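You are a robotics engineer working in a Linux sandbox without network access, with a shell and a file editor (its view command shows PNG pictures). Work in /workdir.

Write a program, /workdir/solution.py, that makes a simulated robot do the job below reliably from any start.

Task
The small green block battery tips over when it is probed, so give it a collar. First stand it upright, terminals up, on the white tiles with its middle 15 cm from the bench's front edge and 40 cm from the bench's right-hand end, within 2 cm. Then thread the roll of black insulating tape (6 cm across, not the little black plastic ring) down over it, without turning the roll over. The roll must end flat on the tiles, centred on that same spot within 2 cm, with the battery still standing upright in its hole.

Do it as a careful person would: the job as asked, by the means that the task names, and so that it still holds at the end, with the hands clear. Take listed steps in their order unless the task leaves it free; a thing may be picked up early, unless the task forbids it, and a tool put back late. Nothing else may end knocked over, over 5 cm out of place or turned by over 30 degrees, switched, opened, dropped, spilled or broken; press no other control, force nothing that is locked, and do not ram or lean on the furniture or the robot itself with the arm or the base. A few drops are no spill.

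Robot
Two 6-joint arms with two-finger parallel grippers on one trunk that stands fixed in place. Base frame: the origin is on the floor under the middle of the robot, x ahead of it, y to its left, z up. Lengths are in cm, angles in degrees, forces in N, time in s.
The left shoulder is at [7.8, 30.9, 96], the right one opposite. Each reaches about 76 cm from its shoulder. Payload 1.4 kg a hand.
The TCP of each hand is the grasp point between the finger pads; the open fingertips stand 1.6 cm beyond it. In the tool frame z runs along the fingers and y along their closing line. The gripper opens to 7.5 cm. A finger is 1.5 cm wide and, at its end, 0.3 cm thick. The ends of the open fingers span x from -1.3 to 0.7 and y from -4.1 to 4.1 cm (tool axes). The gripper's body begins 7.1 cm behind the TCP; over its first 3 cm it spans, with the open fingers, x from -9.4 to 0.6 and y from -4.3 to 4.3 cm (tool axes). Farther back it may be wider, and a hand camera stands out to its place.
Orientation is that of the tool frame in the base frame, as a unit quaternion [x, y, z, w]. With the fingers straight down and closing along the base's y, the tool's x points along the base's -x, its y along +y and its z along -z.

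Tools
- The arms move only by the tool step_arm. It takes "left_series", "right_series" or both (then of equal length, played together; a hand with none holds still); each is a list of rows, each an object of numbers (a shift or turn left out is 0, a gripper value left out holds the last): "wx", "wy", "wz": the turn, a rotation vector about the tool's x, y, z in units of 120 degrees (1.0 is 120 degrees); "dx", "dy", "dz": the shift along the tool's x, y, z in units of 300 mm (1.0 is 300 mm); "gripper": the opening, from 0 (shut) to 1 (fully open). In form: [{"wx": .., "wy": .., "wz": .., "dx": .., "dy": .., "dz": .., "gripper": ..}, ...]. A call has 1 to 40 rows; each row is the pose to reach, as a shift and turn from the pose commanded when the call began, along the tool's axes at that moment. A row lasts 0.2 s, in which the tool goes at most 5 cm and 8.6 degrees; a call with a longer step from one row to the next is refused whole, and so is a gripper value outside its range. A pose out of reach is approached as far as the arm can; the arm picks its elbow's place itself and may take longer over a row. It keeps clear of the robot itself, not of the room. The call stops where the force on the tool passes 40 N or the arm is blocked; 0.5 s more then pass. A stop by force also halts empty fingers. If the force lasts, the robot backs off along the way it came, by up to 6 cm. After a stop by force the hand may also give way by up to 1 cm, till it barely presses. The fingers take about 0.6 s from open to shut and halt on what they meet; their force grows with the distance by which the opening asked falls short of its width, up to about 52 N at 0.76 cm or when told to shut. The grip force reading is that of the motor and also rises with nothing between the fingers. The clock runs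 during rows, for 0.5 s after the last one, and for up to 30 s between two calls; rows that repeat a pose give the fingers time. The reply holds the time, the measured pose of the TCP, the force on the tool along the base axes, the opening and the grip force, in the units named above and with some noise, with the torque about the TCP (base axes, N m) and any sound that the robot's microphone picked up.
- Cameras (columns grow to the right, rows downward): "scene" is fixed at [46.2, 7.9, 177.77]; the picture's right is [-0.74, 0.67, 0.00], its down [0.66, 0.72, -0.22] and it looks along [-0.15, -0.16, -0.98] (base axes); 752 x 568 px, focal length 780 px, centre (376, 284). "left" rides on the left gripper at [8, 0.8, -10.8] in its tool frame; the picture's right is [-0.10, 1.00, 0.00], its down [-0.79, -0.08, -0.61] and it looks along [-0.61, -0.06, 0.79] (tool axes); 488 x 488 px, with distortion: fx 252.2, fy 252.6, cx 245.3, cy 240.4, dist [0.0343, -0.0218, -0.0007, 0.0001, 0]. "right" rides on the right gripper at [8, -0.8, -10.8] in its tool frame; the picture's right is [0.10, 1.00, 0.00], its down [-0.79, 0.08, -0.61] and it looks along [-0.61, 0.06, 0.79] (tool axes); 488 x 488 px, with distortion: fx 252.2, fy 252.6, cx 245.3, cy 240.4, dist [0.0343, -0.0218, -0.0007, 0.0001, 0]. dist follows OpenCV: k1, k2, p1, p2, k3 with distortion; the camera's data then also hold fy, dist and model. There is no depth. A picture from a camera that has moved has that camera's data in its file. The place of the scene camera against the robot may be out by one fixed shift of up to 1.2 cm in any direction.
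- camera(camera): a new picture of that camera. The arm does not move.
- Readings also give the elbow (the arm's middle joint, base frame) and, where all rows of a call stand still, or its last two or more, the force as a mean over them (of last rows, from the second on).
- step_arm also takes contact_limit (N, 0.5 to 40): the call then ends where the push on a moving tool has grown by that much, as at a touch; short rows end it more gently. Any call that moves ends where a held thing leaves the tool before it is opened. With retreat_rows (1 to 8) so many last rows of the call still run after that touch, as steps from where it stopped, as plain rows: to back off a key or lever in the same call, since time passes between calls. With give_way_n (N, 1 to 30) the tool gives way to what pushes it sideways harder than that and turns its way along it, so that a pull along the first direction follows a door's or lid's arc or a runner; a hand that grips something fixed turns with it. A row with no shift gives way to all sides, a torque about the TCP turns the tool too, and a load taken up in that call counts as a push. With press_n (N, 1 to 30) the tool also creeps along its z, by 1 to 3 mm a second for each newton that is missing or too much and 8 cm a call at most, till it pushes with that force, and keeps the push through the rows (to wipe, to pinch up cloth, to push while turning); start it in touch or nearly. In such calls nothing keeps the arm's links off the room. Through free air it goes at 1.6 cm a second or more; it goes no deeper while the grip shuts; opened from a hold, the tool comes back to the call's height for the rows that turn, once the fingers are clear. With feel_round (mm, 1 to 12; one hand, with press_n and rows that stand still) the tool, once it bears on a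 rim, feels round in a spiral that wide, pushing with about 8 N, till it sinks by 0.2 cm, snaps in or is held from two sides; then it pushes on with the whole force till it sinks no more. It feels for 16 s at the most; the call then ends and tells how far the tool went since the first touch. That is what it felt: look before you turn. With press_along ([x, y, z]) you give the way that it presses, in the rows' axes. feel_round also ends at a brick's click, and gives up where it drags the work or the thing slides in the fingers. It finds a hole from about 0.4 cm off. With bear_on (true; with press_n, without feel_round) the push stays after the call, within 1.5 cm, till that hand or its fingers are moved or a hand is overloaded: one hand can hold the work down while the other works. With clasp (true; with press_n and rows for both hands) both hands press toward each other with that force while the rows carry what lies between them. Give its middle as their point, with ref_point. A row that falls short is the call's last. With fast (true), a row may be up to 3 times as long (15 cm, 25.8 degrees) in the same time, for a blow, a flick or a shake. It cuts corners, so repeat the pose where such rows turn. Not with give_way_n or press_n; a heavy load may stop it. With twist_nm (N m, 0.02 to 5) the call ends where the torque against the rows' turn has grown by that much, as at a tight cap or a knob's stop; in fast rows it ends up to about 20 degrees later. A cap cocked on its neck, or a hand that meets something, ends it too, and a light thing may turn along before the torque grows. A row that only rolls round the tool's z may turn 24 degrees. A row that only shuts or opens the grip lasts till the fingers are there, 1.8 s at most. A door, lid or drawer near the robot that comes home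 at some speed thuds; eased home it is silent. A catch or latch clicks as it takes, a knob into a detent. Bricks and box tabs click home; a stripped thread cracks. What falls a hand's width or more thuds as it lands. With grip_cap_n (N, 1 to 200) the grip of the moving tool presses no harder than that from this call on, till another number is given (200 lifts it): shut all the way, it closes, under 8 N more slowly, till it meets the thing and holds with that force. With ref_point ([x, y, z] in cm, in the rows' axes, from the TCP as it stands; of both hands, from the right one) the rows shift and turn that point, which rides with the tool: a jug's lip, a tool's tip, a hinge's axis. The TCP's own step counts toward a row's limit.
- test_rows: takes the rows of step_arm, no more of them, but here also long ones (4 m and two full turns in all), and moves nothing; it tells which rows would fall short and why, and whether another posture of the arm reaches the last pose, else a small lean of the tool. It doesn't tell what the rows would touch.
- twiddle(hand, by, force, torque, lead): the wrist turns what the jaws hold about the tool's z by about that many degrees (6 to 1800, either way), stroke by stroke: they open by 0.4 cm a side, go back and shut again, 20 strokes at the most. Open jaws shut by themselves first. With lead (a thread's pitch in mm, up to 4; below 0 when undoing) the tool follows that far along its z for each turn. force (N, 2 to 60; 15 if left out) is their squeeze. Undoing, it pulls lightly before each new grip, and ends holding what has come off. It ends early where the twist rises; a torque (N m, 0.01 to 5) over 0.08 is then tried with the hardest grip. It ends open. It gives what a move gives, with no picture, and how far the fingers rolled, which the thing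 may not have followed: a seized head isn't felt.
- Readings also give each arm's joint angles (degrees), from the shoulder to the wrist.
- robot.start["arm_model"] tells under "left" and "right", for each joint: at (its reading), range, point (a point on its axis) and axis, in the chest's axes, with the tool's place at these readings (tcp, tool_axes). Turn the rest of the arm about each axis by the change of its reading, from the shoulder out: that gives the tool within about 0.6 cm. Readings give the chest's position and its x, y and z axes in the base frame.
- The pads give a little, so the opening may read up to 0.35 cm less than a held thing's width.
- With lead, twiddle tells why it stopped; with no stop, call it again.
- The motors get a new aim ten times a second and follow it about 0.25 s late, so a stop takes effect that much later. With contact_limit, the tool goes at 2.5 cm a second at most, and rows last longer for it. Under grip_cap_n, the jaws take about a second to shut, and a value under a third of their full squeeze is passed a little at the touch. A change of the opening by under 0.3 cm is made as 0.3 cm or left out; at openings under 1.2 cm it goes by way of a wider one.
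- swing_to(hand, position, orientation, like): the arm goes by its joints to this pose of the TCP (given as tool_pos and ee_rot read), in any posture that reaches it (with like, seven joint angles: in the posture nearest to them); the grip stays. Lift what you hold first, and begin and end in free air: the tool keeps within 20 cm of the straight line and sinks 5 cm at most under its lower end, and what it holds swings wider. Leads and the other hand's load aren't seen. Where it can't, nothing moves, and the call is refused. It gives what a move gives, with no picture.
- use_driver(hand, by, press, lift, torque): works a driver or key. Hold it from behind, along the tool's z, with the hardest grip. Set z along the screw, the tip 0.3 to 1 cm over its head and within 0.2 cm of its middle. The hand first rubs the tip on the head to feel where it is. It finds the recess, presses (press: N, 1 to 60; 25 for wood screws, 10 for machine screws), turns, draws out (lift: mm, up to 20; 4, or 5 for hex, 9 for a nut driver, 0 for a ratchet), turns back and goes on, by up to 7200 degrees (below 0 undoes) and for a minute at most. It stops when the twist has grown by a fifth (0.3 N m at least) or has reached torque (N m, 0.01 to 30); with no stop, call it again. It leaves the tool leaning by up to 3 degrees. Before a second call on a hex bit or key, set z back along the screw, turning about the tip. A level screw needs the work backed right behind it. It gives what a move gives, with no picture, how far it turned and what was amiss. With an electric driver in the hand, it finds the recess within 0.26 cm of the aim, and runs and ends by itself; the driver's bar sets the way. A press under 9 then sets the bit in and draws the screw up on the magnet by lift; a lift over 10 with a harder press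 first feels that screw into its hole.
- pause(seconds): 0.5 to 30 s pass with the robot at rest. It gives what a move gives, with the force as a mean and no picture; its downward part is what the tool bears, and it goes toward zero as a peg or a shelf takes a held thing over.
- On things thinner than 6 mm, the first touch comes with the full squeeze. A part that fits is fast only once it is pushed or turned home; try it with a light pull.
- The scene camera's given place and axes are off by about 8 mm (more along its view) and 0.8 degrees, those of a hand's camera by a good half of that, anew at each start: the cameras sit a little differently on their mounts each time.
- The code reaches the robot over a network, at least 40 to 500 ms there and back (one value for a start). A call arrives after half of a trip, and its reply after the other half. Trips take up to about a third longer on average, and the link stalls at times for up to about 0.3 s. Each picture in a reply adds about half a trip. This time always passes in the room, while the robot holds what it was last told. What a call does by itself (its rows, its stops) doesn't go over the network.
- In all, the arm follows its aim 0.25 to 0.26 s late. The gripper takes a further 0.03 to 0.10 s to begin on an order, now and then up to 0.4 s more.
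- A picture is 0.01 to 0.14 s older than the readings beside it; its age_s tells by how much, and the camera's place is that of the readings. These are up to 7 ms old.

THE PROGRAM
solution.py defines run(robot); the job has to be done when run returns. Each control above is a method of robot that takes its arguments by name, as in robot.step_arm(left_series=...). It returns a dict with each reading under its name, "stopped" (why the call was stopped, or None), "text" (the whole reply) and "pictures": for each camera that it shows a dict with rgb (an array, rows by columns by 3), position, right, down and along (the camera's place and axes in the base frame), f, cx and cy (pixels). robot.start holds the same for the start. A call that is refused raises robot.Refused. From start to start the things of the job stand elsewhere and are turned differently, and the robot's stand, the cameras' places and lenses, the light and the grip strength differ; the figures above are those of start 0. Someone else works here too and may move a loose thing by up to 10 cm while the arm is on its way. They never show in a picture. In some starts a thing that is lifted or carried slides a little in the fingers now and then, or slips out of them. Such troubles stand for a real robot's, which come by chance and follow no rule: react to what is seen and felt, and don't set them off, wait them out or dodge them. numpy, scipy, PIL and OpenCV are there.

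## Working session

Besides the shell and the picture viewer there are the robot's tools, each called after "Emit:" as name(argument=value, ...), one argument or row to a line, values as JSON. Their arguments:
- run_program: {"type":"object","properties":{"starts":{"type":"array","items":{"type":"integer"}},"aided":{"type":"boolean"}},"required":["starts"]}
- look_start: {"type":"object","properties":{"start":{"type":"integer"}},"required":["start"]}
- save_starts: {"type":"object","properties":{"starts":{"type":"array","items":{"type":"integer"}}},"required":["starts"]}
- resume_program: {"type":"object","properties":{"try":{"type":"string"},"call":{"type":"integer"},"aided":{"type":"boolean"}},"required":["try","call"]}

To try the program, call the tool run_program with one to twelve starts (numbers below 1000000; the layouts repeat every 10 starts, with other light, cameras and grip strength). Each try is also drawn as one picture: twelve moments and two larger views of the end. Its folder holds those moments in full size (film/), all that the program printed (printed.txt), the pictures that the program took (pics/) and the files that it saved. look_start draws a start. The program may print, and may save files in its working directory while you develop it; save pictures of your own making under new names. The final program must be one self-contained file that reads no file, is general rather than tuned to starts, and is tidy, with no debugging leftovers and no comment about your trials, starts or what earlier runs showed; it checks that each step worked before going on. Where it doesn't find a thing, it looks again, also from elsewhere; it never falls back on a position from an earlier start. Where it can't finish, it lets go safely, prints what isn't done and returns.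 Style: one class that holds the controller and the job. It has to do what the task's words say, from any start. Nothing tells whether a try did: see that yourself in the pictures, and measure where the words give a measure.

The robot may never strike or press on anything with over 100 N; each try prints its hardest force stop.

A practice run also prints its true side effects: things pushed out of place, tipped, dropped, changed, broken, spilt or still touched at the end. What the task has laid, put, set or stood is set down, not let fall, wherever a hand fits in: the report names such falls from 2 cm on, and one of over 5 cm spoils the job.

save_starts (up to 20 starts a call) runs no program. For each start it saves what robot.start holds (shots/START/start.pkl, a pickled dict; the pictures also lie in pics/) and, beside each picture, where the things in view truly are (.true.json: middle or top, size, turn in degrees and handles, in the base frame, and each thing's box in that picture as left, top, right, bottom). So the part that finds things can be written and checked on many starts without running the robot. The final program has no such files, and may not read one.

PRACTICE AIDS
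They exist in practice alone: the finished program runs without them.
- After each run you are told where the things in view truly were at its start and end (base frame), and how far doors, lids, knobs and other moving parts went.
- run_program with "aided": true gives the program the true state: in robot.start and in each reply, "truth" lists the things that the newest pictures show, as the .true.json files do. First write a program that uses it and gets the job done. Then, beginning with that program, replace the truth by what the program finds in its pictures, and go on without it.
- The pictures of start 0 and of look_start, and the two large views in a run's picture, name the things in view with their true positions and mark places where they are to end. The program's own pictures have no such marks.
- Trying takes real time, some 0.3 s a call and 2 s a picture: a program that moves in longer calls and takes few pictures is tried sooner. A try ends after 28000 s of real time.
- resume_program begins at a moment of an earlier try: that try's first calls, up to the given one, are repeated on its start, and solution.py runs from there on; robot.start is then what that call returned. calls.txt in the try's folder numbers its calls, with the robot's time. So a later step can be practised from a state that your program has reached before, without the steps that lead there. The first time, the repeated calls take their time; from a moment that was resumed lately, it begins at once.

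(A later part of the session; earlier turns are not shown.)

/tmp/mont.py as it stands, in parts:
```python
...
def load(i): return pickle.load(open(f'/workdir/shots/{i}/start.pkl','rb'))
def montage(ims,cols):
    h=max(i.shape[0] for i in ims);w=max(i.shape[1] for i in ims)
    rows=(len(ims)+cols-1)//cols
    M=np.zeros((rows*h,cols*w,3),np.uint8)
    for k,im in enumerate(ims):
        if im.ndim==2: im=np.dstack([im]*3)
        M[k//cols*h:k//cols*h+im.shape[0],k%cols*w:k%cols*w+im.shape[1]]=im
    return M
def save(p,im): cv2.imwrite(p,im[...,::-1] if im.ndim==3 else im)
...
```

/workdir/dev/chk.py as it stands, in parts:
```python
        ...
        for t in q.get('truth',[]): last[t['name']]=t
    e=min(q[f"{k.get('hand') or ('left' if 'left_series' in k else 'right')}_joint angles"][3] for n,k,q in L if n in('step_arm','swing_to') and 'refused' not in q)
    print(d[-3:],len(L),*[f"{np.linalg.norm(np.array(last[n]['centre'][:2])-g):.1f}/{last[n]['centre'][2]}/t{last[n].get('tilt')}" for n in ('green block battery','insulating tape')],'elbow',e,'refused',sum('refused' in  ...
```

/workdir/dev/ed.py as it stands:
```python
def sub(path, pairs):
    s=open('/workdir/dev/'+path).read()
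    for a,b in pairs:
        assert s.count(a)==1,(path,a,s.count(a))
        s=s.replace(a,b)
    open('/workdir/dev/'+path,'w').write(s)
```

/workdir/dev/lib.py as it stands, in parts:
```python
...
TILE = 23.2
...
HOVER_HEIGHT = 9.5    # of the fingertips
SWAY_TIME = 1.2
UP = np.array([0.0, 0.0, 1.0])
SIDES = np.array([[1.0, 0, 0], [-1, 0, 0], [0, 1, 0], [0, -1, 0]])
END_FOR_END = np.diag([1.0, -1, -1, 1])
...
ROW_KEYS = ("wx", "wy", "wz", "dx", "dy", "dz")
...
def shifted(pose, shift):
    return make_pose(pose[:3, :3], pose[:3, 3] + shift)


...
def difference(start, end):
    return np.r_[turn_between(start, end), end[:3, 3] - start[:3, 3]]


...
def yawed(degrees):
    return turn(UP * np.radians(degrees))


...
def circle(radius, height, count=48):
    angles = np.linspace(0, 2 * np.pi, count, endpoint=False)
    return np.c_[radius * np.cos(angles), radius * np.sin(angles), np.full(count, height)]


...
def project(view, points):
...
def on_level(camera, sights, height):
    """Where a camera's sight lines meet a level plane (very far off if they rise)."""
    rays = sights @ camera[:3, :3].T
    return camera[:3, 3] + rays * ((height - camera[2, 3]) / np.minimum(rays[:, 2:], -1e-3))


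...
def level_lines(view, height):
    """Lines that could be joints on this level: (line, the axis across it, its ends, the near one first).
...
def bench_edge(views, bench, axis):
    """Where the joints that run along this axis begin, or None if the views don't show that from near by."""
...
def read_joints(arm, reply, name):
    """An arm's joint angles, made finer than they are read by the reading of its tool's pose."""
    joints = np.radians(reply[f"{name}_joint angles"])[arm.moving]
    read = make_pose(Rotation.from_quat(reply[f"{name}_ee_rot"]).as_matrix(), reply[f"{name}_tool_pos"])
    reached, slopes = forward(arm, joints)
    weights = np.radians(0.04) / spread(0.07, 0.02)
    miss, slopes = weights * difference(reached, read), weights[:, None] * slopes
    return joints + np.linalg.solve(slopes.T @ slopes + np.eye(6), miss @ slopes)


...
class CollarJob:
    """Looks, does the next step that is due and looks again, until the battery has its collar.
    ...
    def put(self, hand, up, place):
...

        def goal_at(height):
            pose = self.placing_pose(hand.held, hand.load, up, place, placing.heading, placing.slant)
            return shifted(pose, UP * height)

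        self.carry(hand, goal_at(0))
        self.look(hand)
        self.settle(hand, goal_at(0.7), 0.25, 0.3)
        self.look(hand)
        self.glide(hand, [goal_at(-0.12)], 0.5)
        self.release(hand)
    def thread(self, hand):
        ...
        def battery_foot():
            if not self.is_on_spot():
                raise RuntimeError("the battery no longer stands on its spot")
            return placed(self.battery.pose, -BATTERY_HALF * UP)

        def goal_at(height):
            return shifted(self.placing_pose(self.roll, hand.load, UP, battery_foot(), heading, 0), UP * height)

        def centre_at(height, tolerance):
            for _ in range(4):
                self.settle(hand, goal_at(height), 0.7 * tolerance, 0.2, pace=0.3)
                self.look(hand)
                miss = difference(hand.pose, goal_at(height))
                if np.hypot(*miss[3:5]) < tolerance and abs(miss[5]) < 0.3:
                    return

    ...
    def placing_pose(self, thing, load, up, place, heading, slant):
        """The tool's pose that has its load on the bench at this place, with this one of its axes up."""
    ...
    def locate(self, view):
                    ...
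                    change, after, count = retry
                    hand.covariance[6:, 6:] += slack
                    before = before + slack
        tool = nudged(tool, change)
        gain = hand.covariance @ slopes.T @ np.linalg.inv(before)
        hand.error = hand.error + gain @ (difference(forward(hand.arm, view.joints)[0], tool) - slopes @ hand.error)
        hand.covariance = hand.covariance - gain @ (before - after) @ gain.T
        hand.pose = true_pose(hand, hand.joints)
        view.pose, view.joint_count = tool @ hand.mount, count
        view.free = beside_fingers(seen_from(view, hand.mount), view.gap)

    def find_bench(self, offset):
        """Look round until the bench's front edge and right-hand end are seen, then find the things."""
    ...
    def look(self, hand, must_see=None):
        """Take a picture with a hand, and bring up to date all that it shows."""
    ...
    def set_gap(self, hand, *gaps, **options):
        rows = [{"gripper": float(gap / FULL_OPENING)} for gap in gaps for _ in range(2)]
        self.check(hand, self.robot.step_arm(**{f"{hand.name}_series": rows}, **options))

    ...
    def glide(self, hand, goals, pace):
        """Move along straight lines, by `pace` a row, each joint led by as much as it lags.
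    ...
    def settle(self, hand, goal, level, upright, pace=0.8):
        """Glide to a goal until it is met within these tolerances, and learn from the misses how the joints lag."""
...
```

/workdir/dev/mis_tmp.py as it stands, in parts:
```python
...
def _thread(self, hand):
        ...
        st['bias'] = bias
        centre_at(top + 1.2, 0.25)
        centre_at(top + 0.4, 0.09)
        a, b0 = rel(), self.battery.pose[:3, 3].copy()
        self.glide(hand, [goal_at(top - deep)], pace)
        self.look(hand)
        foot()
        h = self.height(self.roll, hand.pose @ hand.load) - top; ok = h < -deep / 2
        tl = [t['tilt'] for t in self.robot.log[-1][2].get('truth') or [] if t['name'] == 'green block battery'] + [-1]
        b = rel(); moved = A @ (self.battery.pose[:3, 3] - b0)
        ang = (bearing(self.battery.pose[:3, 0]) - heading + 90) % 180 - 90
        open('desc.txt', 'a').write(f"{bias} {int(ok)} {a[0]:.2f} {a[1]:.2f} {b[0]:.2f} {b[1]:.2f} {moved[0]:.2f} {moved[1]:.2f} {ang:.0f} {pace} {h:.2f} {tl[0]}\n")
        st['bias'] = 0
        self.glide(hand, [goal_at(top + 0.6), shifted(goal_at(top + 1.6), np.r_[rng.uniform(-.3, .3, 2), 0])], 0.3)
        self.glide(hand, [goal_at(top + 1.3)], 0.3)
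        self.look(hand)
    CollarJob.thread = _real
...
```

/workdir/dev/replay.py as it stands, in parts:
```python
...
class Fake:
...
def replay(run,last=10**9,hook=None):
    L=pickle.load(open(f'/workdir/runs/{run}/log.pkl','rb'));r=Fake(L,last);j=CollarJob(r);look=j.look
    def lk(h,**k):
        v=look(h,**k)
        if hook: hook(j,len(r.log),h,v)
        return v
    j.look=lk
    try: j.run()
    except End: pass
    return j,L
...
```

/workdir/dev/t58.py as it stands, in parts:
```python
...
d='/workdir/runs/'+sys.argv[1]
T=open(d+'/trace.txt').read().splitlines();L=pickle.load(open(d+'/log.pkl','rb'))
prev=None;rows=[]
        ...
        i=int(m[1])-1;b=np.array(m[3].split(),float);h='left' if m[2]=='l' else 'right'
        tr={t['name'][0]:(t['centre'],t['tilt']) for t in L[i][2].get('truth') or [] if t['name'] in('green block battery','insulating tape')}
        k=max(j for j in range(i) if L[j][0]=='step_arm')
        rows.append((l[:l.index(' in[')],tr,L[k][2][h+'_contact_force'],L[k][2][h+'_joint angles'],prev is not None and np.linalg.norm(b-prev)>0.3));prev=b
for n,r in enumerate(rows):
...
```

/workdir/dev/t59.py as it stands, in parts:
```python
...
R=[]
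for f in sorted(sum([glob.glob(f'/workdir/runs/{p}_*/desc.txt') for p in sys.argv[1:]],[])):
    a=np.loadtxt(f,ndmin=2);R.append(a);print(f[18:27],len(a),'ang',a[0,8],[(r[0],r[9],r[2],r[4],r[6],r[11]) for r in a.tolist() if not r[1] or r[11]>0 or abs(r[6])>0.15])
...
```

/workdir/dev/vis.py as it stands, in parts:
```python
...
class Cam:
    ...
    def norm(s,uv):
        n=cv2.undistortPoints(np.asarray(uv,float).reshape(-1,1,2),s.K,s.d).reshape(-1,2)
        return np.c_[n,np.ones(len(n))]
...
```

```bash
cd /workdir/dev; cat > t60.py <<'E'
import re,pickle,sys
import numpy as np
from lib import *
np.set_printoptions(precision=2,suppress=True,linewidth=220,floatmode='fixed')
d='/workdir/runs/'+sys.argv[1]
T=open(d+'/trace.txt').read().splitlines();L=pickle.load(open(d+'/log.pkl','rb'))
a,b=int(sys.argv[2]),int(sys.argv[3])
looks={int(l[1:l.index(']')])-1:l for l in T if ' look ' in l}
for i in range(a,b):
    n,k,r=L[i]
    if n=='camera':
        tr={t['name'][0]:(t['centre'],t['tilt']) for t in r.get('truth') or [] if t['name'] in('green block battery','insulating tape')}
        l=looks.get(i,'');print('   ',l[:l.find(' in[')],tr)
    elif n=='step_arm':
        h='left' if 'left_series' in k else 'right';rows=k[h+'_series'];e=np.array([rows[-1].get(x,0) for x in ROW_KEYS])*np.repeat([120,30],3)
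        print(i+1,len(rows),e,np.delete(r[h+'_joint angles'],2),r[h+'_contact_force'])
E
python t60.py 032_start470 48 100
```

```text
    [49] look r n1 d0.13/0.0 B [0.05 0.08 2.26] t0 y61 R held [-11.54 -20.51   2.48] t0.4 {'g': ([54.7, 1.0, 82.0], 0), 'i': ([43.2, -19.5, 82.0], 0)}
50 38 [ -0.56   1.63   0.37 -17.55  12.83   9.57] [33.60 47.30 66.40 29.00 92.60  3.30] [-5.7, -4.3, -1.8]
    [51] look r n2 d0.17/0.6 B [-0.04  0.04  2.27] t0 y61 R held [-0.07 -0.18  6.65] t0.6 {'g': ([54.7, 1.0, 82.0], 0), 'i': ([54.7, 0.8, 86.2], 1)}
52 9 [-0.17 -1.71  0.37 -0.81  0.12 -0.89] [33.70 47.00 67.20 28.30 92.50  3.80] [3.1, 1.3, -0.3]
    [53] look r n3 d0.19/0.2 B [0.02 0.09 2.27] t0 y61 R held [-0.1  -0.01  6.46] t0.4 {'g': ([54.7, 1.0, 82.0], 0), 'i': ([54.6, 0.9, 86.0], 1)}
54 9 [-0.73  1.39 -0.06  1.44  0.17  1.51] [33.70 47.60 67.50 27.50 92.40  4.00] [-1.3, -1.6, 0.3]
55 9 [ 0.23 -1.58  0.05 -1.07 -0.61 -0.94] [33.40 47.30 68.30 26.50 92.10  3.60] [4.5, 4.3, 0.0]
56 9 [ 0.63  1.62  0.42  0.85 -0.17  0.70] [33.30 47.40 67.70 27.50 92.20  4.00] [-4.1, -2.5, -0.8]
57 5 [-0.02 -0.28 -0.42  0.08  0.02  0.18] [33.40 47.40 67.60 27.20 92.30  3.80] [0.0, -0.4, 0.8]
    [58] look r n2 d0.11/0.1 B [-0.04  0.11  2.27] t0 y61 R held [0.01 0.07 6.03] t0.1 {'g': ([54.7, 1.0, 82.0], 0), 'i': ([54.8, 0.9, 85.6], 0)}
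59 15 [-0.56  0.03 -0.03  0.70  0.17  0.83] [33.40 47.90 69.00 25.20 92.10  3.80] [-2.9, -1.2, 0.0]
    [60] look r n2 d0.07/0.1 B [-0.09  0.11  2.27] t0 y61 R held [-0.04  0.13  5.17] t0.2 {'g': ([54.7, 1.0, 82.0], 0), 'i': ([54.8, 1.0, 84.7], 0)}
61 15 [ 0.34 -1.15  0.00 -2.41 -0.06 -2.79] [33.30 46.90 66.80 28.70 92.10  3.70] [-0.3, 0.1, -2.9]
62 9 [ 0.04  0.62 -0.00  0.86  0.03  1.22] [33.30 47.00 66.50 28.20 92.10  3.70] [0.5, 0.4, 1.3]
    [63] look r n2 d0.08/0.1 B [-0.1   0.08  2.27] t0 y61 R held [0.06 0.17 7.06] t0.5 {'g': ([54.7, 1.0, 82.0], 0), 'i': ([55.0, 1.1, 86.6], 0)}
64 7 [ 0.03  0.89 -0.19  0.67 -0.02  0.18] [33.30 47.00 67.50 28.00 92.10  3.70] [-0.2, 0.9, 1.3]
65 6 [-0.02 -0.19 -0.05 -0.27  0.03 -0.13] [33.30 47.00 67.20 28.40 92.10  3.70] [-6.3, -3.3, -1.1]
    [66] look r n2 d0.02/0.0 B [-0.12  0.07  2.27] t0 y61 R held [-0.29 -0.07  6.55] t0.3 {'g': ([54.7, 1.0, 82.0], 0), 'i': ([54.6, 0.9, 86.1], 1)}
67 8 [-0.01 -0.27 -0.09  0.45  0.04  0.76] [33.40 47.50 67.40 27.40 92.20  3.70] [-2.4, -1.2, 0.8]
68 7 [-0.54  0.07 -0.07  0.13  0.19  0.10] [33.40 47.70 67.40 27.20 92.00  3.50] [0.0, -0.6, 1.4]
69 8 [ 0.32 -1.37  0.39 -0.92 -0.02 -0.91] [33.40 47.60 67.90 26.30 92.10  3.60] [5.6, 2.5, -1.3]
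70 6 [ 0.08  0.94 -0.08  0.36  0.00 -0.12] [33.50 47.50 68.40 26.70 92.10  3.80] [3.8, 2.9, -1.5]
    [71] look r n2 d0.18/0.1 B [-0.02  0.1   2.27] t0 y61 R held [-0.19 -0.06  5.48] t0.4 {'g': ([54.7, 1.0, 82.0], 0), 'i': ([54.6, 0.8, 85.0], 1)}
72 6 [-0.21 -0.86 -0.42 -0.68  0.31 -0.33] [33.60 47.40 68.10 27.10 92.20  3.50] [1.1, 0.1, -2.1]
73 6 [-0.08 -0.99  0.33 -0.46  0.08  0.01] [33.60 47.30 67.40 26.40 92.10  3.60] [4.7, 2.1, -0.9]
74 11 [ 0.21  3.26 -0.09  2.19 -0.09  1.06] [33.70 47.20 68.50 27.30 92.10  3.70] [-3.3, -2.9, -0.3]
75 6 [ 0.00 -1.21  0.11 -0.75 -0.02 -0.07] [33.60 47.60 67.60 27.30 92.30  3.70] [-4.4, -2.6, 1.2]
    [76] look r n2 d0.09/0.1 B [-0.03  0.11  2.27] t0 y61 R held [-0.02  0.15  5.86] t0.1 {'g': ([54.7, 1.0, 82.0], 0), 'i': ([54.7, 1.0, 85.5], 1)}
77 8 [ 0.04  0.34  0.06  1.09 -0.05  0.98] [33.70 47.80 69.40 24.80 92.30  3.70] [-0.2, 0.4, 2.1]
    [78] look r n2 d0.05/0.0 B [-0.05  0.11  2.27] t0 y61 R held [-0.02  0.17  5.05] t0.3 {'g': ([54.7, 1.0, 82.0], 0), 'i': ([54.7, 1.0, 84.6], 0)}
79 17 [-0.16 -1.37  0.26 -2.58 -0.72 -2.90] [33.10 46.80 67.40 28.50 92.10  3.80] [-0.7, -0.1, -4.1]
80 13 [ 0.05  0.90 -0.77  1.02  0.75  1.21] [33.60 47.00 66.70 28.30 92.10  3.50] [-3.7, -3.0, -0.6]
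    [81] look r n2 d0.05/0.0 B [-0.07  0.1   2.27] t0 y61 R held [-0.    0.17  6.81] t0.2 {'g': ([54.7, 1.0, 82.0], 0), 'i': ([54.8, 1.0, 86.4], 0)}
    [82] look r n2 d0.01/0.0 B [-0.06  0.09  2.27] t0 y61 R held [0.01 0.16 6.8 ] t0.2 {'g': ([54.7, 1.0, 82.0], 0), 'i': ([54.8, 1.0, 86.4], 0)}
83 8 [0.02 0.32 0.48 0.84 0.01 0.76] [33.70 47.30 68.10 26.60 92.40  3.80] [-1.5, -0.6, 0.8]
84 6 [-0.01  0.11  0.45  0.04 -0.52  0.02] [33.40 47.40 68.40 26.40 91.90  3.80] [0.3, 1.1, 1.4]
85 8 [ 0.24 -0.92 -0.01 -0.80 -0.08 -0.96] [33.30 47.30 68.40 26.90 92.00  3.90] [4.1, 1.9, -0.7]
86 5 [ 0.03 -0.57 -0.18 -0.26  0.01  0.02] [33.20 47.30 68.40 26.90 92.00  3.80] [0.0, 0.3, -1.9]
    [87] look r n2 d0.09/0.1 B [-0.01  0.09  2.27] t0 y61 R held [-0.13 -0.01  5.72] t0.4 {'g': ([54.7, 1.0, 82.0], 0), 'i': ([54.6, 0.9, 85.3], 1)}
88 6 [-0.21 -0.16 -0.51 -0.07  0.55 -0.09] [33.60 47.30 68.30 26.50 92.30  3.80] [4.2, 3.6, -0.6]
89 5 [-0.00  0.51 -0.07  0.22 -0.01 -0.07] [33.60 47.30 68.40 26.50 92.40  3.80] [6.0, 3.3, 0.0]
    [90] look r n2 d0.04/0.0 B [-0.03  0.11  2.27] t0 y61 R held [0.02 0.06 5.78] t0.1 {'g': ([54.7, 1.0, 82.0], 0), 'i': ([54.7, 0.9, 85.4], 0)}
91 5 [-0.33  0.06 -0.02 -0.01  0.12 -0.08] [33.70 47.10 68.60 26.50 92.30  3.60] [5.1, 2.9, -0.5]
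    [92] look r n2 d0.02/0.0 B [-0.02  0.1   2.27] t0 y61 R held [-0.08  0.05  5.8 ] t0.1 {'g': ([54.7, 1.0, 82.0], 0), 'i': ([54.6, 0.9, 85.4], 0)}
93 15 [0.05 1.03 0.34 1.49 0.01 1.80] [33.70 47.40 69.70 24.90 92.10  3.70] [1.1, 0.1, 1.8]
    [94] look r n2 d0.11/0.1 B [-0.07  0.09  2.27] t0 y61 R held [-0.16  0.12  5.2 ] t0.2 {'g': ([54.7, 1.0, 82.0], 0), 'i': ([54.6, 1.0, 84.8], 0)}
95 16 [ 0.35 -1.40  0.57 -2.58 -0.64 -2.73] [33.40 46.90 66.70 28.90 92.30  3.80] [-0.6, 0.4, -1.8]
96 7 [-0.11 -0.13  0.04  0.36 -0.00  0.33] [33.20 46.90 66.70 28.50 92.00  3.80] [1.6, 1.2, -1.2]
    [97] look r n2 d0.10/0.1 B [-0.1   0.05  2.27] t0 y61 R held [-0.11  0.03  6.83] t0.3 {'g': ([54.7, 1.0, 82.0], 0), 'i': ([54.8, 1.0, 86.3], 0)}
    [98] look r n3 d0.04/0.0 B [-0.09  0.06  2.27] t0 y61 R held [-0.08  0.05  6.81] t0.3 {'g': ([54.7, 1.0, 82.0], 0), 'i': ([54.8, 1.0, 86.3], 0)}
99 13 [ 0.07  1.55 -0.95  1.70  0.50  1.68] [33.60 47.40 67.40 27.20 92.20  3.80] [0.9, -0.1, 1.1]
100 6 [-0.03  0.05 -0.08  0.11  0.02  0.05] [33.60 47.40 68.30 26.70 92.20  3.80] [-0.7, -0.6, 1.0]
```

```bash
cd /workdir/dev; cat ../runs/032_start470/desc.txt; python t60.py 032_start470 128 185 | cut -c1-175
```

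```text
0.0 1 0.02 -0.06 0.05 -0.01 -0.05 0.02 31 0.12 -0.33 0
-0.05 1 0.03 0.02 0.05 0.04 -0.01 0.00 31 0.3 -0.45 0
-0.05 1 -0.08 -0.02 -0.07 0.08 -0.04 0.01 31 0.12 -0.30 0
-0.05 1 -0.05 0.03 -0.15 0.09 0.01 -0.01 31 0.12 -0.44 0
-0.05 1 -0.05 -0.03 -0.01 0.10 0.00 -0.02 30 0.3 -0.54 0
0.0 1 -0.01 0.02 -0.03 -0.06 -0.02 0.03 30 0.12 -0.35 0
-0.05 0 -0.08 0.06 0.27 0.02 0.14 0.08 30 0.3 0.08 0
0.0 0 -0.02 0.05 0.35 -0.03 -0.01 0.01 30 0.12 0.12 0
-0.05 0 -0.03 -0.05 0.22 0.01 0.11 0.04 31 0.12 0.10 0
-0.05 0 -0.03 -0.05 0.19 -0.06 0.17 -0.01 30 0.3 0.18 0
-0.05 0 -0.06 0.00 0.40 0.05 -0.02 0.07 32 0.12 0.19 0
0.0 0 0.07 -0.01 0.14 -0.07 0.08 0.01 33 0.12 0.19 0
    [129] look r n2 d0.01/0.0 B [-0.42 -0.1   2.27] t0 y60 R held [-0.49 -0.08  6.75] t0.1 {'g': ([54.6, 0.9, 82.0], 0), 'i': ([54.8, 1.0, 86.1], 1)}
130 10 [ 0.11  1.43 -0.15  1.55 -0.08  1.63] [33.50 47.60 67.30 27.20 91.60  3.70] [0.9, -0.2, 1.2]
131 5 [ 0.11  0.05 -0.36  0.08 -0.09  0.09] [33.50 47.70 67.70 26.90 91.70  3.30] [0.8, -0.4, 1.2]
    [132] look r n2 d0.10/0.1 B [-0.46 -0.09  2.27] t0 y60 R held [-0.56 -0.08  6.01] t0.1 {'g': ([54.6, 0.9, 82.0], 0), 'i': ([54.8, 1.0, 85.4], 0)}
133 10 [ 0.38  0.06  0.80  0.76 -0.65  1.05] [33.20 47.90 68.90 24.10 91.80  3.40] [2.7, 2.5, 5.0]
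    [134] look r n1 d0.08/0.1 B [-0.38  0.05  2.27] t0 y60 R held [-0.16  0.2   5.67] t1.7 {'g': ([54.8, 1.0, 82.0], 0), 'i': ([55.2, 1.3, 85.1], 1)}
135 12 [-0.36  0.03 -0.53 -1.87  0.94 -1.76] [33.60 48.60 64.80 29.40 91.80  3.50] [-5.0, -3.8, -1.1]
136 14 [ 0.47 -1.25  0.37 -0.60 -0.92 -0.84] [33.10 48.10 65.20 29.60 92.40  3.50] [-1.9, -0.7, -1.8]
    [137] look r n2 d0.11/0.1 B [-0.3  -0.01  2.27] t0 y60 R held [-0.46 -0.3   6.63] t0.9 {'g': ([54.8, 1.0, 82.0], 0), 'i': ([54.9, 0.8, 86.0], 1)}
138 9 [-0.61  0.78 -0.09  0.79  0.11  1.11] [33.10 48.10 65.50 28.30 91.70  3.40] [0.0, 0.6, 0.7]
    [139] look r n2 d0.10/0.1 B [-0.29 -0.01  2.27] t0 y60 R held [-0.16 -0.01  6.75] t0.5 {'g': ([54.8, 1.0, 82.0], 0), 'i': ([55.2, 1.1, 86.1], 0)}
140 8 [-0.03  0.77 -0.03  0.92  0.04  0.73] [33.10 48.40 66.60 27.50 91.60  3.30] [-0.2, -0.4, 1.5]
141 5 [ 0.01 -0.18  0.23 -0.13  0.06  0.04] [33.20 48.90 66.60 27.50 91.60  3.40] [-2.9, -2.2, 0.3]
142 10 [-0.11 -1.96  0.06 -1.41  0.10 -1.25] [33.10 48.70 66.00 27.40 91.60  3.50] [3.5, 2.9, -0.3]
143 5 [-0.01  0.22 -0.32  0.21  0.02  0.08] [33.20 48.60 66.40 27.30 91.70  3.50] [0.9, 1.8, -0.7]
    [144] look r n2 d0.16/0.1 B [-0.21  0.02  2.27] t0 y60 R held [-0.14 -0.04  5.79] t0.0 {'g': ([54.8, 1.0, 82.0], 0), 'i': ([55.1, 1.1, 85.2], 1)}
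145 6 [-0.34 -0.24 -0.40 -0.15  0.54 -0.20] [33.40 48.40 66.40 27.20 91.60  3.30] [5.6, 3.2, 0.0]
146 9 [ 0.48  1.76  0.20  1.28 -0.09  1.11] [33.50 48.80 66.30 27.60 91.60  3.40] [-5.4, -4.8, -0.6]
147 10 [ 0.36 -1.69  0.65 -1.21 -0.67 -1.08] [33.20 48.80 66.00 27.80 91.90  3.40] [5.3, 3.9, -0.3]
    [148] look r n2 d0.08/0.1 B [-0.22  0.02  2.27] t0 y60 R held [-0.26  0.05  5.74] t0.4 {'g': ([54.8, 1.0, 82.0], 0), 'i': ([55.0, 1.2, 85.1], 1)}
149 15 [ 0.07  1.28 -0.03  1.64 -0.07  1.73] [33.10 48.70 67.00 25.70 91.80  3.60] [0.0, 1.0, 2.3]
    [150] look r n2 d0.11/0.1 B [-0.23  0.02  2.27] t0 y60 R held [0.09 0.17 5.66] t0.8 {'g': ([54.8, 1.0, 82.0], 0), 'i': ([55.3, 1.3, 85.1], 0)}
151 14 [-0.52 -1.46 -0.26 -2.17  0.10 -2.98] [33.10 47.30 66.80 28.20 91.80  3.50] [0.1, 0.8, -3.1]
152 9 [ 0.10  1.63 -0.08  1.14  0.01  1.51] [33.10 47.90 65.90 28.40 91.70  3.50] [-6.7, -2.9, -0.7]
    [153] look r n2 d0.02/0.1 B [-0.2   0.02  2.27] t0 y61 R held [-0.24 -0.05  6.68] t0.1 {'g': ([54.8, 1.0, 82.0], 0), 'i': ([55.0, 1.1, 86.0], 0)}
    [154] look r n2 d0.00/0.0 B [-0.2   0.02  2.27] t0 y61 R held [-0.23 -0.05  6.67] t0.1 {'g': ([54.8, 1.0, 82.0], 0), 'i': ([55.0, 1.1, 86.0], 0)}
155 9 [-0.38 -0.15 -0.57  0.65  0.67  0.73] [33.40 48.20 66.50 27.30 91.70  3.40] [0.6, 0.1, 2.4]
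156 5 [ 0.36  0.07  0.02  0.12 -0.08  0.08] [33.40 48.40 66.90 27.00 91.70  3.40] [0.9, 0.5, 1.4]
    [157] look r n2 d0.07/0.1 B [-0.19  0.04  2.27] t0 y61 R held [-0.19 -0.02  5.8 ] t0.1 {'g': ([54.8, 1.0, 82.0], 0), 'i': ([55.0, 1.1, 85.2], 0)}
158 12 [-0.03  0.02  0.34  0.56  0.07  0.69] [33.50 48.50 67.50 25.20 91.90  3.40] [2.3, 0.6, 3.1]
    [159] look r n2 d0.04/0.0 B [-0.12  0.13  2.27] t0 y61 R held [0.07 0.24 5.65] t1.0 {'g': ([54.9, 1.1, 82.0], 0), 'i': ([55.3, 1.3, 85.1], 1)}
160 15 [-0.05 -0.00  0.06 -1.77  0.13 -1.53] [33.50 48.80 63.80 29.60 91.70  3.80] [-5.6, -4.6, -0.9]
161 10 [ 0.35 -1.61  0.28 -0.67 -0.80 -0.91] [33.20 48.40 64.50 29.00 91.90  3.50] [10.4, 6.3, -0.6]
    [162] look r n2 d0.17/0.1 B [-0.14  0.06  2.27] t0 y61 R held [-0.14  0.14  6.87] t0.3 {'g': ([54.9, 1.1, 82.0], 0), 'i': ([55.2, 1.3, 86.2], 0)}
    [163] look r n2 d0.00/0.0 B [-0.15  0.07  2.27] t0 y61 R held [-0.14  0.14  6.86] t0.2 {'g': ([54.9, 1.1, 82.0], 0), 'i': ([55.2, 1.3, 86.2], 0)}
164 12 [-0.28  1.55 -0.09  1.68 -0.02  1.79] [33.10 48.70 66.40 26.90 91.80  3.40] [0.1, 0.3, 2.2]
    [165] look r n2 d0.13/0.1 B [-0.22  0.07  2.27] t0 y60 R held [-0.22  0.01  5.92] t0.4 {'g': ([54.9, 1.1, 82.0], 0), 'i': ([55.2, 1.2, 85.3], 0)}
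166 9 [-0.14  0.22  0.06  0.80  0.01  0.99] [33.10 48.80 67.20 24.90 91.50  3.40] [-3.3, -1.5, 3.1]
    [167] look r n2 d0.07/0.1 B [-0.07  0.14  2.27] t0 y60 R held [0.12 0.18 5.75] t1.5 {'g': ([55.1, 1.2, 82.0], 0), 'i': ([55.6, 1.4, 85.1], 1)}
168 18 [-0.04 -1.68 -0.08 -2.87 -0.13 -2.97] [32.90 49.00 63.50 29.80 91.40  3.20] [-1.2, -0.1, -2.5]
169 10 [ 0.12  1.58 -0.28  1.40  0.85  1.39] [33.40 49.20 63.50 29.50 91.50  3.30] [-3.4, -2.3, -0.7]
    [170] look r n2 d0.06/0.1 B [-0.06  0.13  2.27] t0 y61 R held [-0.08  0.09  6.7 ] t0.1 {'g': ([55.1, 1.2, 82.0], 0), 'i': ([55.4, 1.3, 86.0], 1)}
    [171] look r n2 d0.00/0.0 B [-0.07  0.13  2.27] t0 y61 R held [-0.09  0.09  6.71] t0.2 {'g': ([55.1, 1.2, 82.0], 0), 'i': ([55.4, 1.3, 86.0], 1)}
172 7 [ 0.05  0.02  0.00  0.65 -0.02  0.73] [33.40 49.40 64.80 27.90 91.50  3.40] [-0.2, -0.3, 0.9]
    [173] look r n2 d0.00/0.1 B [-0.08  0.14  2.27] t0 y61 R held [-0.13  0.12  6.  ] t0.3 {'g': ([55.1, 1.2, 82.0], 0), 'i': ([55.4, 1.3, 85.3], 1)}
174 13 [ 0.03  0.30 -0.06  0.62  0.02  0.80] [33.50 49.70 65.30 26.20 91.60  3.40] [2.6, 0.8, 3.7]
    [175] look r n3 d0.07/0.1 B [-0.13  0.19  2.28] t0 y62 R held [0.19 0.43 5.73] t1.0 {'g': ([55.1, 1.2, 82.0], 0), 'i': ([55.7, 1.6, 85.1], 1)}
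176 16 [-0.25 -1.95  0.07 -2.51  0.28 -3.06] [33.70 48.70 64.00 29.70 91.60  3.60] [-0.3, -0.9, -2.8]
177 10 [ 0.01  2.16  0.19  1.50 -0.88  1.46] [33.30 48.90 63.90 29.70 91.50  3.40] [-4.2, -2.0, -0.5]
    [178] look r n2 d0.05/0.1 B [-0.09  0.19  2.28] t0 y63 R held [-0.35  0.29  6.79] t0.2 {'g': ([55.1, 1.2, 82.0], 0), 'i': ([55.1, 1.5, 86.1], 1)}
179 7 [ 0.08  0.10 -0.08  0.06 -0.09  0.11] [33.20 49.20 63.90 29.60 91.50  3.30] [-4.6, -2.2, -0.4]
180 6 [ 0.04 -0.62  0.00 -0.33 -0.04  0.02] [33.00 49.60 63.20 29.80 91.50  3.30] [-5.8, -2.9, -1.0]
181 8 [-0.07 -1.53 -0.04 -1.03  0.06 -1.15] [33.00 49.30 63.70 29.30 91.50  3.20] [1.7, 1.4, -2.5]
    [182] look r n2 d0.12/0.1 B [-0.07  0.18  2.28] t0 y63 R held [-0.02  0.11  6.48] t0.1 {'g': ([55.1, 1.2, 82.0], 0), 'i': ([55.4, 1.3, 85.8], 1)}
183 11 [-0.37  1.51 -0.16  1.64  0.74  1.58] [33.40 49.50 64.50 28.10 91.50  3.20] [0.8, 0.1, 1.5]
184 6 [ 0.50  0.03  0.64  0.01 -0.77  0.04] [33.10 49.50 64.80 27.70 91.60  3.40] [-3.5, -1.6, 0.4]
    [185] look r n2 d0.09/0.1 B [-0.12  0.2   2.28] t0 y62 R held [-0.06  0.22  5.95] t0.2 {'g': ([55.1, 1.2, 82.0], 0), 'i': ([55.4, 1.4, 85.3], 0)}
```

```bash
cd /workdir/dev; cat > t61.py <<'E'
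import re,glob,pickle,os,sys
import numpy as np
from scipy.spatial.transform import Rotation as Ro
np.set_printoptions(precision=2,suppress=True,linewidth=200,floatmode='fixed')
ALL=[]
for d in sorted(sum([glob.glob(f'/workdir/runs/{p}_start*') for p in sys.argv[1:]],[])):
    T=open(d+'/trace.txt').read().splitlines();L=pickle.load(open(d+'/log.pkl','rb'))
    seq=[];prev=''
    for l in T:
        m=re.match(r'\[(\d+)\] look (.) n(\d).* B \[(.*?)\] t\d+ y(-?\d+) R held \[(.*?)\] t([\d.]+)',l)
        direct=' look ' in prev;prev=l
        if not m: continue
        i=int(m[1])-1;b=np.array(m[4].split(),float);r=np.array(m[6].split(),float)
        if np.linalg.norm((r-b)[:2])>1: continue
        h='left' if m[2]=='l' else 'right'
        k=max(j for j in range(i) if L[j][0]=='step_arm');R=Ro.from_quat(L[k][2][h+'_ee_rot']).as_matrix()
        s=R[:2,1]/np.linalg.norm(R[:2,1]);o=np.array([s[1],-s[0]])
        tr={t['name'][0]:np.array(t['centre']) for t in L[i][2].get('truth') or [] if t['name'] in('green block battery','insulating tape')}
        if len(tr)<2: continue
        seq.append([o@(r-b)[:2],o@(tr['i']-tr['g'])[:2],r[2],tr['i'][2]-79.6,direct,int(m[3])])
    S=np.array(seq);e=S[:,1]-S[:,0];w=S[:,3]>5.45
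    sm=np.array([e[max(0,n-3):n+4][w[max(0,n-3):n+4]].mean() if w[max(0,n-3):n+4].any() else np.nan for n in range(len(S))])
    print(d[14:],'lines',np.median(S[:,5]),'true-est',np.array([x.mean() for x in np.array_split(e[w],6)]),'dz',np.array([x.mean() for x in np.array_split((S[:,2]-S[:,3])[w],6)]))
    for n in range(1,len(S)):
        if S[n,4] and 5.55<S[n-1,2]<6.3 and S[n,3]<5.65 and S[n,2]<S[n-1,2]+.05: ALL.append((S[n-1,0]+sm[n-1],S[n,3]>5.35,S[n-1,0]))
A=np.array(ALL)
for lo,hi in zip((-1,-.18,-.12,-.06,0,.06,.12,.2),(-.18,-.12,-.06,0,.06,.12,.2,1)):
    m=(A[:,0]>=lo)&(A[:,0]<hi);print('true start',lo,hi,'caught',int(A[m,1].sum()),'of',m.sum())
E
python t61.py 031 032
```

```text
031_start1049 lines 3.0 true-est [ 0.06  0.07  0.03  0.00 -0.02  0.01] dz [0.05 0.03 0.06 0.03 0.04 0.04]
031_start1059 lines 4.0 true-est [-0.01 -0.01  0.03 -0.01  0.01  0.04] dz [0.01 0.03 0.02 0.03 0.01 0.02]
031_start219 lines 4.0 true-est [ 0.01  0.01 -0.01  0.02 -0.01 -0.03] dz [0.04 0.04 0.03 0.04 0.03 0.05]
031_start429 lines 4.0 true-est [-0.00 -0.02 -0.01  0.02  0.00  0.03] dz [ 0.01  0.01  0.02  0.03 -0.02  0.00]
031_start466 lines 4.0 true-est [-0.01 -0.02  0.02  0.03  0.00  0.05] dz [0.01 0.03 0.04 0.02 0.02 0.02]
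031_start470 lines 2.0 true-est [0.06 0.04 0.09 0.09 0.08 0.11] dz [0.06 0.04 0.06 0.09 0.12 0.14]
031_start490 lines 2.0 true-est [0.09 0.11 0.19 0.15 0.25 0.24] dz [0.06 0.11 0.15 0.17 0.21 0.19]
031_start519 lines 4.0 true-est [ 0.01  0.03  0.03 -0.00  0.01 -0.02] dz [0.04 0.03 0.01 0.02 0.04 0.02]
032_start1049 lines 3.0 true-est [-0.00  0.04  0.05  0.07  0.03 -0.00] dz [0.03 0.03 0.05 0.05 0.04 0.02]
032_start1059 lines 4.0 true-est [ 0.02 -0.02 -0.05 -0.04 -0.03  0.02] dz [0.03 0.01 0.02 0.02 0.01 0.01]
032_start219 lines 4.0 true-est [ 0.03  0.05 -0.00  0.00 -0.01 -0.02] dz [0.04 0.04 0.03 0.03 0.02 0.03]
032_start470 lines 2.0 true-est [0.01 0.16 0.27 0.33 0.29 0.18] dz [0.02 0.14 0.22 0.26 0.28 0.15]
032_start490 lines 3.0 true-est [ 0.22  0.38  0.41 -0.01  0.05  0.05] dz [0.15 0.31 0.38 0.01 0.02 0.02]
032_start519 lines 4.0 true-est [ 0.01 -0.00  0.00  0.04  0.05  0.04] dz [ 0.05  0.02  0.03 -0.01  0.02  0.04]
032_start930 lines 2.0 true-est [0.17 0.32 0.27 0.06 0.05 0.10] dz [0.16 0.28 0.25 0.04 0.07 0.09]
032_start934 lines 2.0 true-est [0.05 0.04 0.05 0.05 0.12 0.09] dz [-0.02 -0.00  0.06  0.03  0.08  0.08]
true start -1 -0.18 caught 0 of 7
true start -0.18 -0.12 caught 0 of 6
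true start -0.12 -0.06 caught 0 of 30
true start -0.06 0 caught 5 of 42
true start 0 0.06 caught 9 of 60
true start 0.06 0.12 caught 7 of 24
true start 0.12 0.2 caught 7 of 13
true start 0.2 1 caught 23 of 25
```

```bash
cd /workdir/dev; python - <<'E'
from ed import sub
sub('p1.py',[("SWAY_TIME = 1.2\n","SWAY_TIME = 1.2\nAIMS_SHORT = (0.07, 0.14, 0.21, 0.0)    # of the battery's middle, in turn: a sinking hand tends to drift outwards\n")])
sub('p2.py',[("""        def goal_at(height):
            return shifted(self.placing_pose(self.roll, hand.load, UP, battery_foot(), heading, 0), UP * height)

        def centre_at(height, tolerance):
            for _ in range(4):
                self.settle(hand, goal_at(height), 0.7 * tolerance, 0.2, pace=0.3)
                self.look(hand)
                miss = difference(hand.pose, goal_at(height))
""","""        def goal_at(height, short=0.0):
            centred = self.placing_pose(self.roll, hand.load, UP, battery_foot(), heading, 0)
            return shifted(centred, yawed(heading) @ [-short, 0, height])

        def centre_at(height, tolerance, short=0.0):
            for _ in range(4):
                self.settle(hand, goal_at(height, short), 0.7 * tolerance, 0.2, pace=0.3)
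                self.look(hand)
                miss = difference(hand.pose, goal_at(height, short))
"""),("""        for _ in range(4):
            centre_at(top + 0.4, 0.09)
            self.glide(hand, [goal_at(top - 0.8)], 0.3)
""","""        for short in AIMS_SHORT:
            centre_at(top + 0.4, 0.09, short)
            self.glide(hand, [goal_at(top - 0.8, short)], 0.3)
""")])
E
./build.sh dbg.py
cat > t62.py <<'E'
from replay import *
import lib
run=sys.argv[1]
L=pickle.load(open(f'/workdir/runs/{run}/log.pkl','rb'));r=Fake(L);j=CollarJob(r)
mb=j.measure_bench;keep=[]
def m(views):
    ok=mb(views);keep[:]=views
    loc=[v for v in views if getattr(v,'joint_count',0)>=3]
    print(len(r.log),ok,j.bench and j.bench.corner,[getattr(v,'joint_count',None) for v in views],j.bench and [None if (e:=bench_edge([v],j.bench,1)) is None else round(float(e),1) for v in loc])
    return ok
j.measure_bench=m
try: j.find_bench(np.zeros(2))
except RuntimeError as e: print(e)
ims=[]
for n,v in enumerate(keep[::-1]):
    im=np.clip(v.image*220,0,255).astype(np.uint8).copy()
    for row in range(-3,4):
        p=project(v,np.array([[j.bench.joints[0]+row*TILE,j.bench.corner[1],j.bench.height]]))[0]
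        if abs(p).max()<1000: cv2.circle(im,tuple(p.astype(int)),9,(255,0,255),1)
    cv2.putText(im,str(n),(5,25),0,.8,(255,0,255),2);ims.append(im)
save('m_a.png',montage([ims[k] for k in (3,4,5,7,8,1) if k<len(ims)],3))
E
python t62.py 032_start219
```

```text
13 False [ 34.9 -39.2] [4, 4, 2, 5, 8, 3] [None, -39.2, None, None, None]
18 False [ 34.9 -39.1] [5, 4, 4, 2, 5, 8, 3] [None, None, -39.1, None, None, None]
21 False [ 34.9 -39.1] [2, 5, 4, 4, 2, 5, 8, 3] [None, None, -39.1, None, None, None]
24 False [ 34.9 -39.1] [3, 2, 5, 4, 4, 2, 5, 8, 3] [None, None, None, -39.1, None, None, None]
27 False [ 34.9 -39.2] [5, 3, 2, 5, 4, 4, 2, 5, 8, 3] [None, None, None, None, -39.2, None, None, None]
30 False [ 34.9 -39.2] [5, 5, 3, 2, 5, 4, 4, 2, 5, 8, 3] [None, None, None, None, None, -39.2, None, None, None]
the corner of the bench is not to be seen
```

View /workdir/dev/m_a.png

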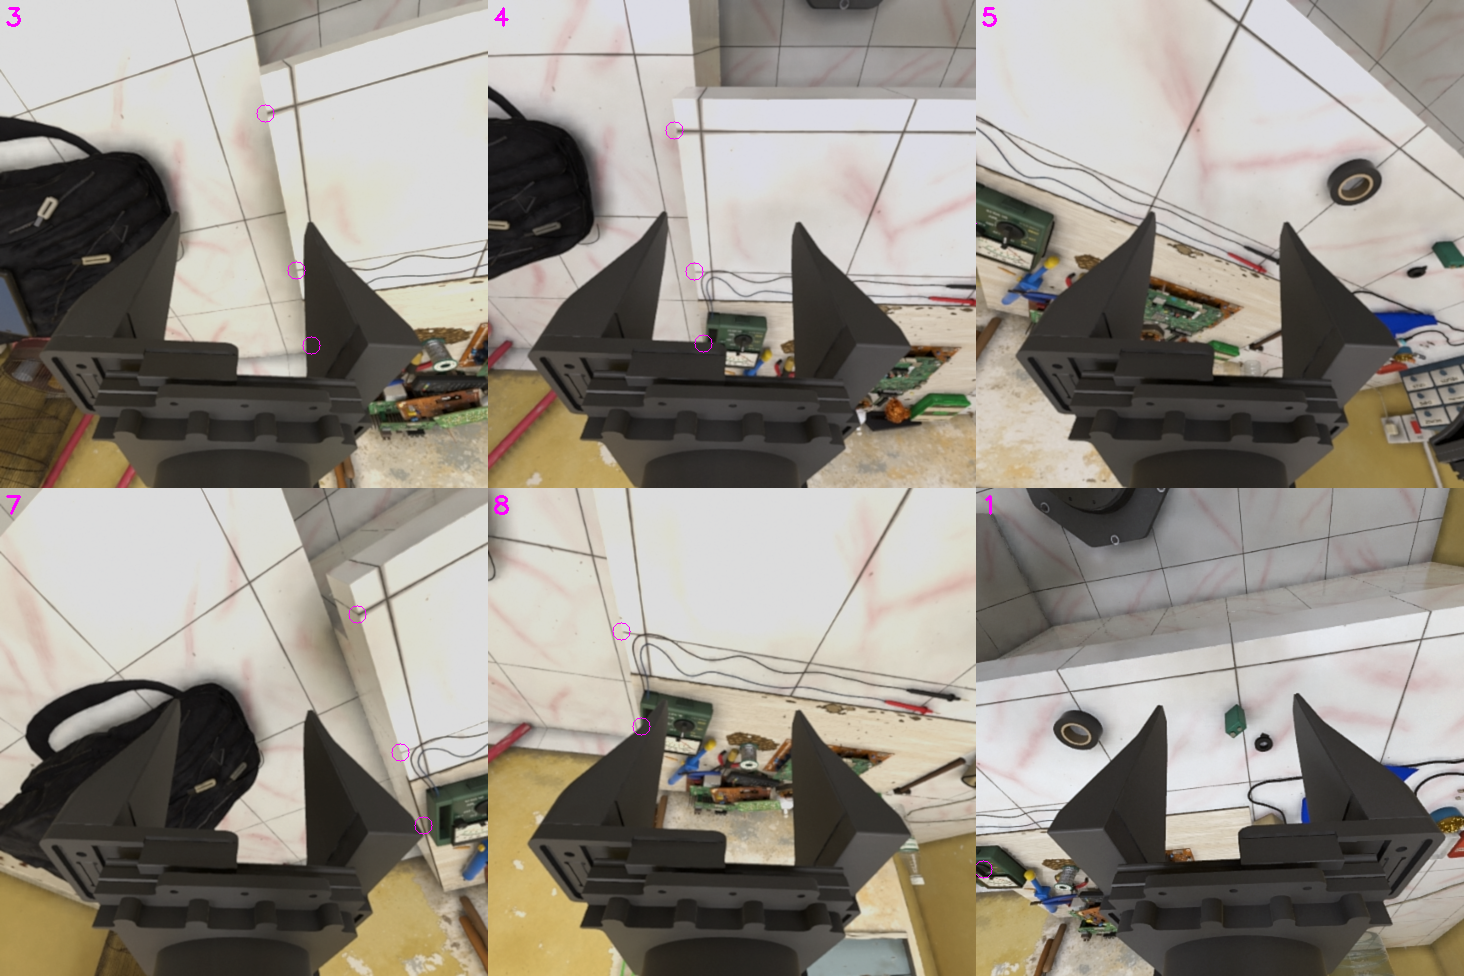

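```bash
cd /workdir/dev; cat >> t62.py <<'E'
V=keep[::-1]
for n in map(int,sys.argv[2:]):
    v=V[n];print('view',n,v.joint_count)
    ok={id(l) for l,a,e in level_lines(v,j.bench.height)}
    for line in v.lines:
        ends=on_level(v.pose,line.ends,j.bench.height);run=abs(ends[1]-ends[0])[:2];ax=run.argmin()
        miss=(ends[:,ax]-j.bench.joints[ax]+TILE/2)%TILE-TILE/2
        middle=on_level(v.pose,line.ends.mean(axis=0,keepdims=True),j.bench.height)
        across,along=project(v,middle+np.eye(3)[np.argsort(run)])-project(v,middle)
        scale=abs(np.linalg.det([across,along]))/(np.linalg.norm(along)+1e-9)
        print('  ',ends[:,:2].ravel(),'len %.0f str %.2f range %.2f-%.2f'%(line.length,line.strength,min(.02*scale,.18),.06*scale+.08),miss,id(line) in ok)
E
python t62.py 032_start219 4 7 8 | tail -32; ls t4*.py t5*.py; grep -l "strength.pkl" *.py
```

```text
   [ 118.36  -87.04  237.54 -181.68] len 102 str 0.13 range 0.02-0.15 [-4.44 -6.28] False
   [ 27.7  -11.11  33.7  -11.12] len 78 str 0.11 range 0.18-0.65 [1.89 1.88] False
   [ 28.25 -27.96  33.56 -27.97] len 68 str 0.11 range 0.18-0.70 [8.24 8.23] False
   [ 28.58 -19.53  33.64 -19.54] len 62 str 0.10 range 0.18-0.69 [-6.53 -6.54] False
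   [ 50.27 -39.17  50.25 -51.78] len 53 str 0.14 range 0.11-0.42 [-11.23 -11.25] True
   [ 71.79 -80.4   84.27 -80.52] len 45 str 0.06 range 0.07-0.28 [2.2  2.08] False
   [ 33.54 -19.74  33.55 -29.72] len 40 str 0.05 range 0.18-0.75 [-4.76 -4.75] False
   [ 58.14 -61.31  66.22 -61.36] len 37 str 0.12 range 0.10-0.37 [-1.91 -1.96] True
   [61.52  3.48 61.5  -2.66] len 36 str 0.11 range 0.08-0.33 [ 0.02 -0.  ] True
view 7 2
   [ 16.29 -66.08  82.15 -66.1 ] len 241 str 0.12 range 0.13-0.46 [-6.68 -6.7 ] False
   [ 29.74 -42.02  29.74 -89.57] len 240 str 0.20 range 0.18-0.65 [-8.56 -8.56] True
   [ 22.25 -47.55  46.5  -47.54] len 235 str 0.21 range 0.18-0.69 [-11.35 -11.34] True
   [ 35.2  -36.2   60.85 -36.2 ] len 167 str 0.29 range 0.18-0.67 [ 0. -0.] True
   [ 38.63 -42.08  66.87 -42.26] len 150 str 0.08 range 0.17-0.58 [-5.88 -6.06] False
   [ 38.29 -27.5   38.32 -39.01] len 129 str 0.29 range 0.18-0.64 [-0.01  0.02] True
   [ 48.21 -42.23  48.22 -55.93] len 81 str 0.14 range 0.11-0.42 [9.91 9.92] True
   [ 66.73 -57.91  66.77 -71.82] len 60 str 0.05 range 0.06-0.27 [5.23 5.27] False
   [ 27.93 -38.86  31.21 -38.84] len 42 str 0.14 range 0.18-0.85 [-2.66 -2.64] False
   [ 69.08 -29.15  69.22 -34.17] len 36 str 0.37 range 0.07-0.30 [7.58 7.72] False
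view 8 3
   [ 47.87 -40.48  77.01 -40.47] len 198 str 0.17 range 0.17-0.58 [-4.28 -4.27] False
   [ 42.54 -13.    60.8  -13.  ] len 188 str 0.31 range 0.17-0.58 [-0. -0.] True
   [ 69.17  22.5   69.12 -33.45] len 165 str 0.31 range 0.08-0.31 [7.67 7.62] False
   [ 61.5    3.55  61.5  -30.55] len 145 str 0.18 range 0.11-0.41 [ 0. -0.] True
   [ 47.09 -36.2   60.83 -36.2 ] len 135 str 0.26 range 0.18-0.66 [-0.  0.] True
   [ 71.11 -40.8   71.13 -57.74] len 117 str 0.06 range 0.08-0.33 [9.61 9.63] False
   [ 52.73 -40.97  52.75 -49.6 ] len 96 str 0.24 range 0.18-0.67 [-8.77 -8.75] True
   [  986.02   815.56 33883.11 30072.84] len 86 str 0.09 range 0.00-0.08 [-6.64 -4.56] False
   [ 70.39 -58.82  84.81 -58.84] len 70 str 0.09 range 0.09-0.36 [0.58 0.56] False
   [ 85.23  35.73 100.53  36.36] len 48 str 0.59 range 0.03-0.18 [2.33 2.96] False
   [129.78  86.25 138.25  70.71] len 47 str 0.14 range 0.01-0.12 [-1.32  7.15] False
t4.py
t40.py
t41.py
t42.py
t43.py
t44.py
t45.py
t46.py
t47.py
t48.py
t49.py
t5.py
t50.py
t51.py
t52.py
t53.py
t54.py
t55.py
t56.py
t57.py
t58.py
t59.py
t47.py
t48.py
t49.py
```

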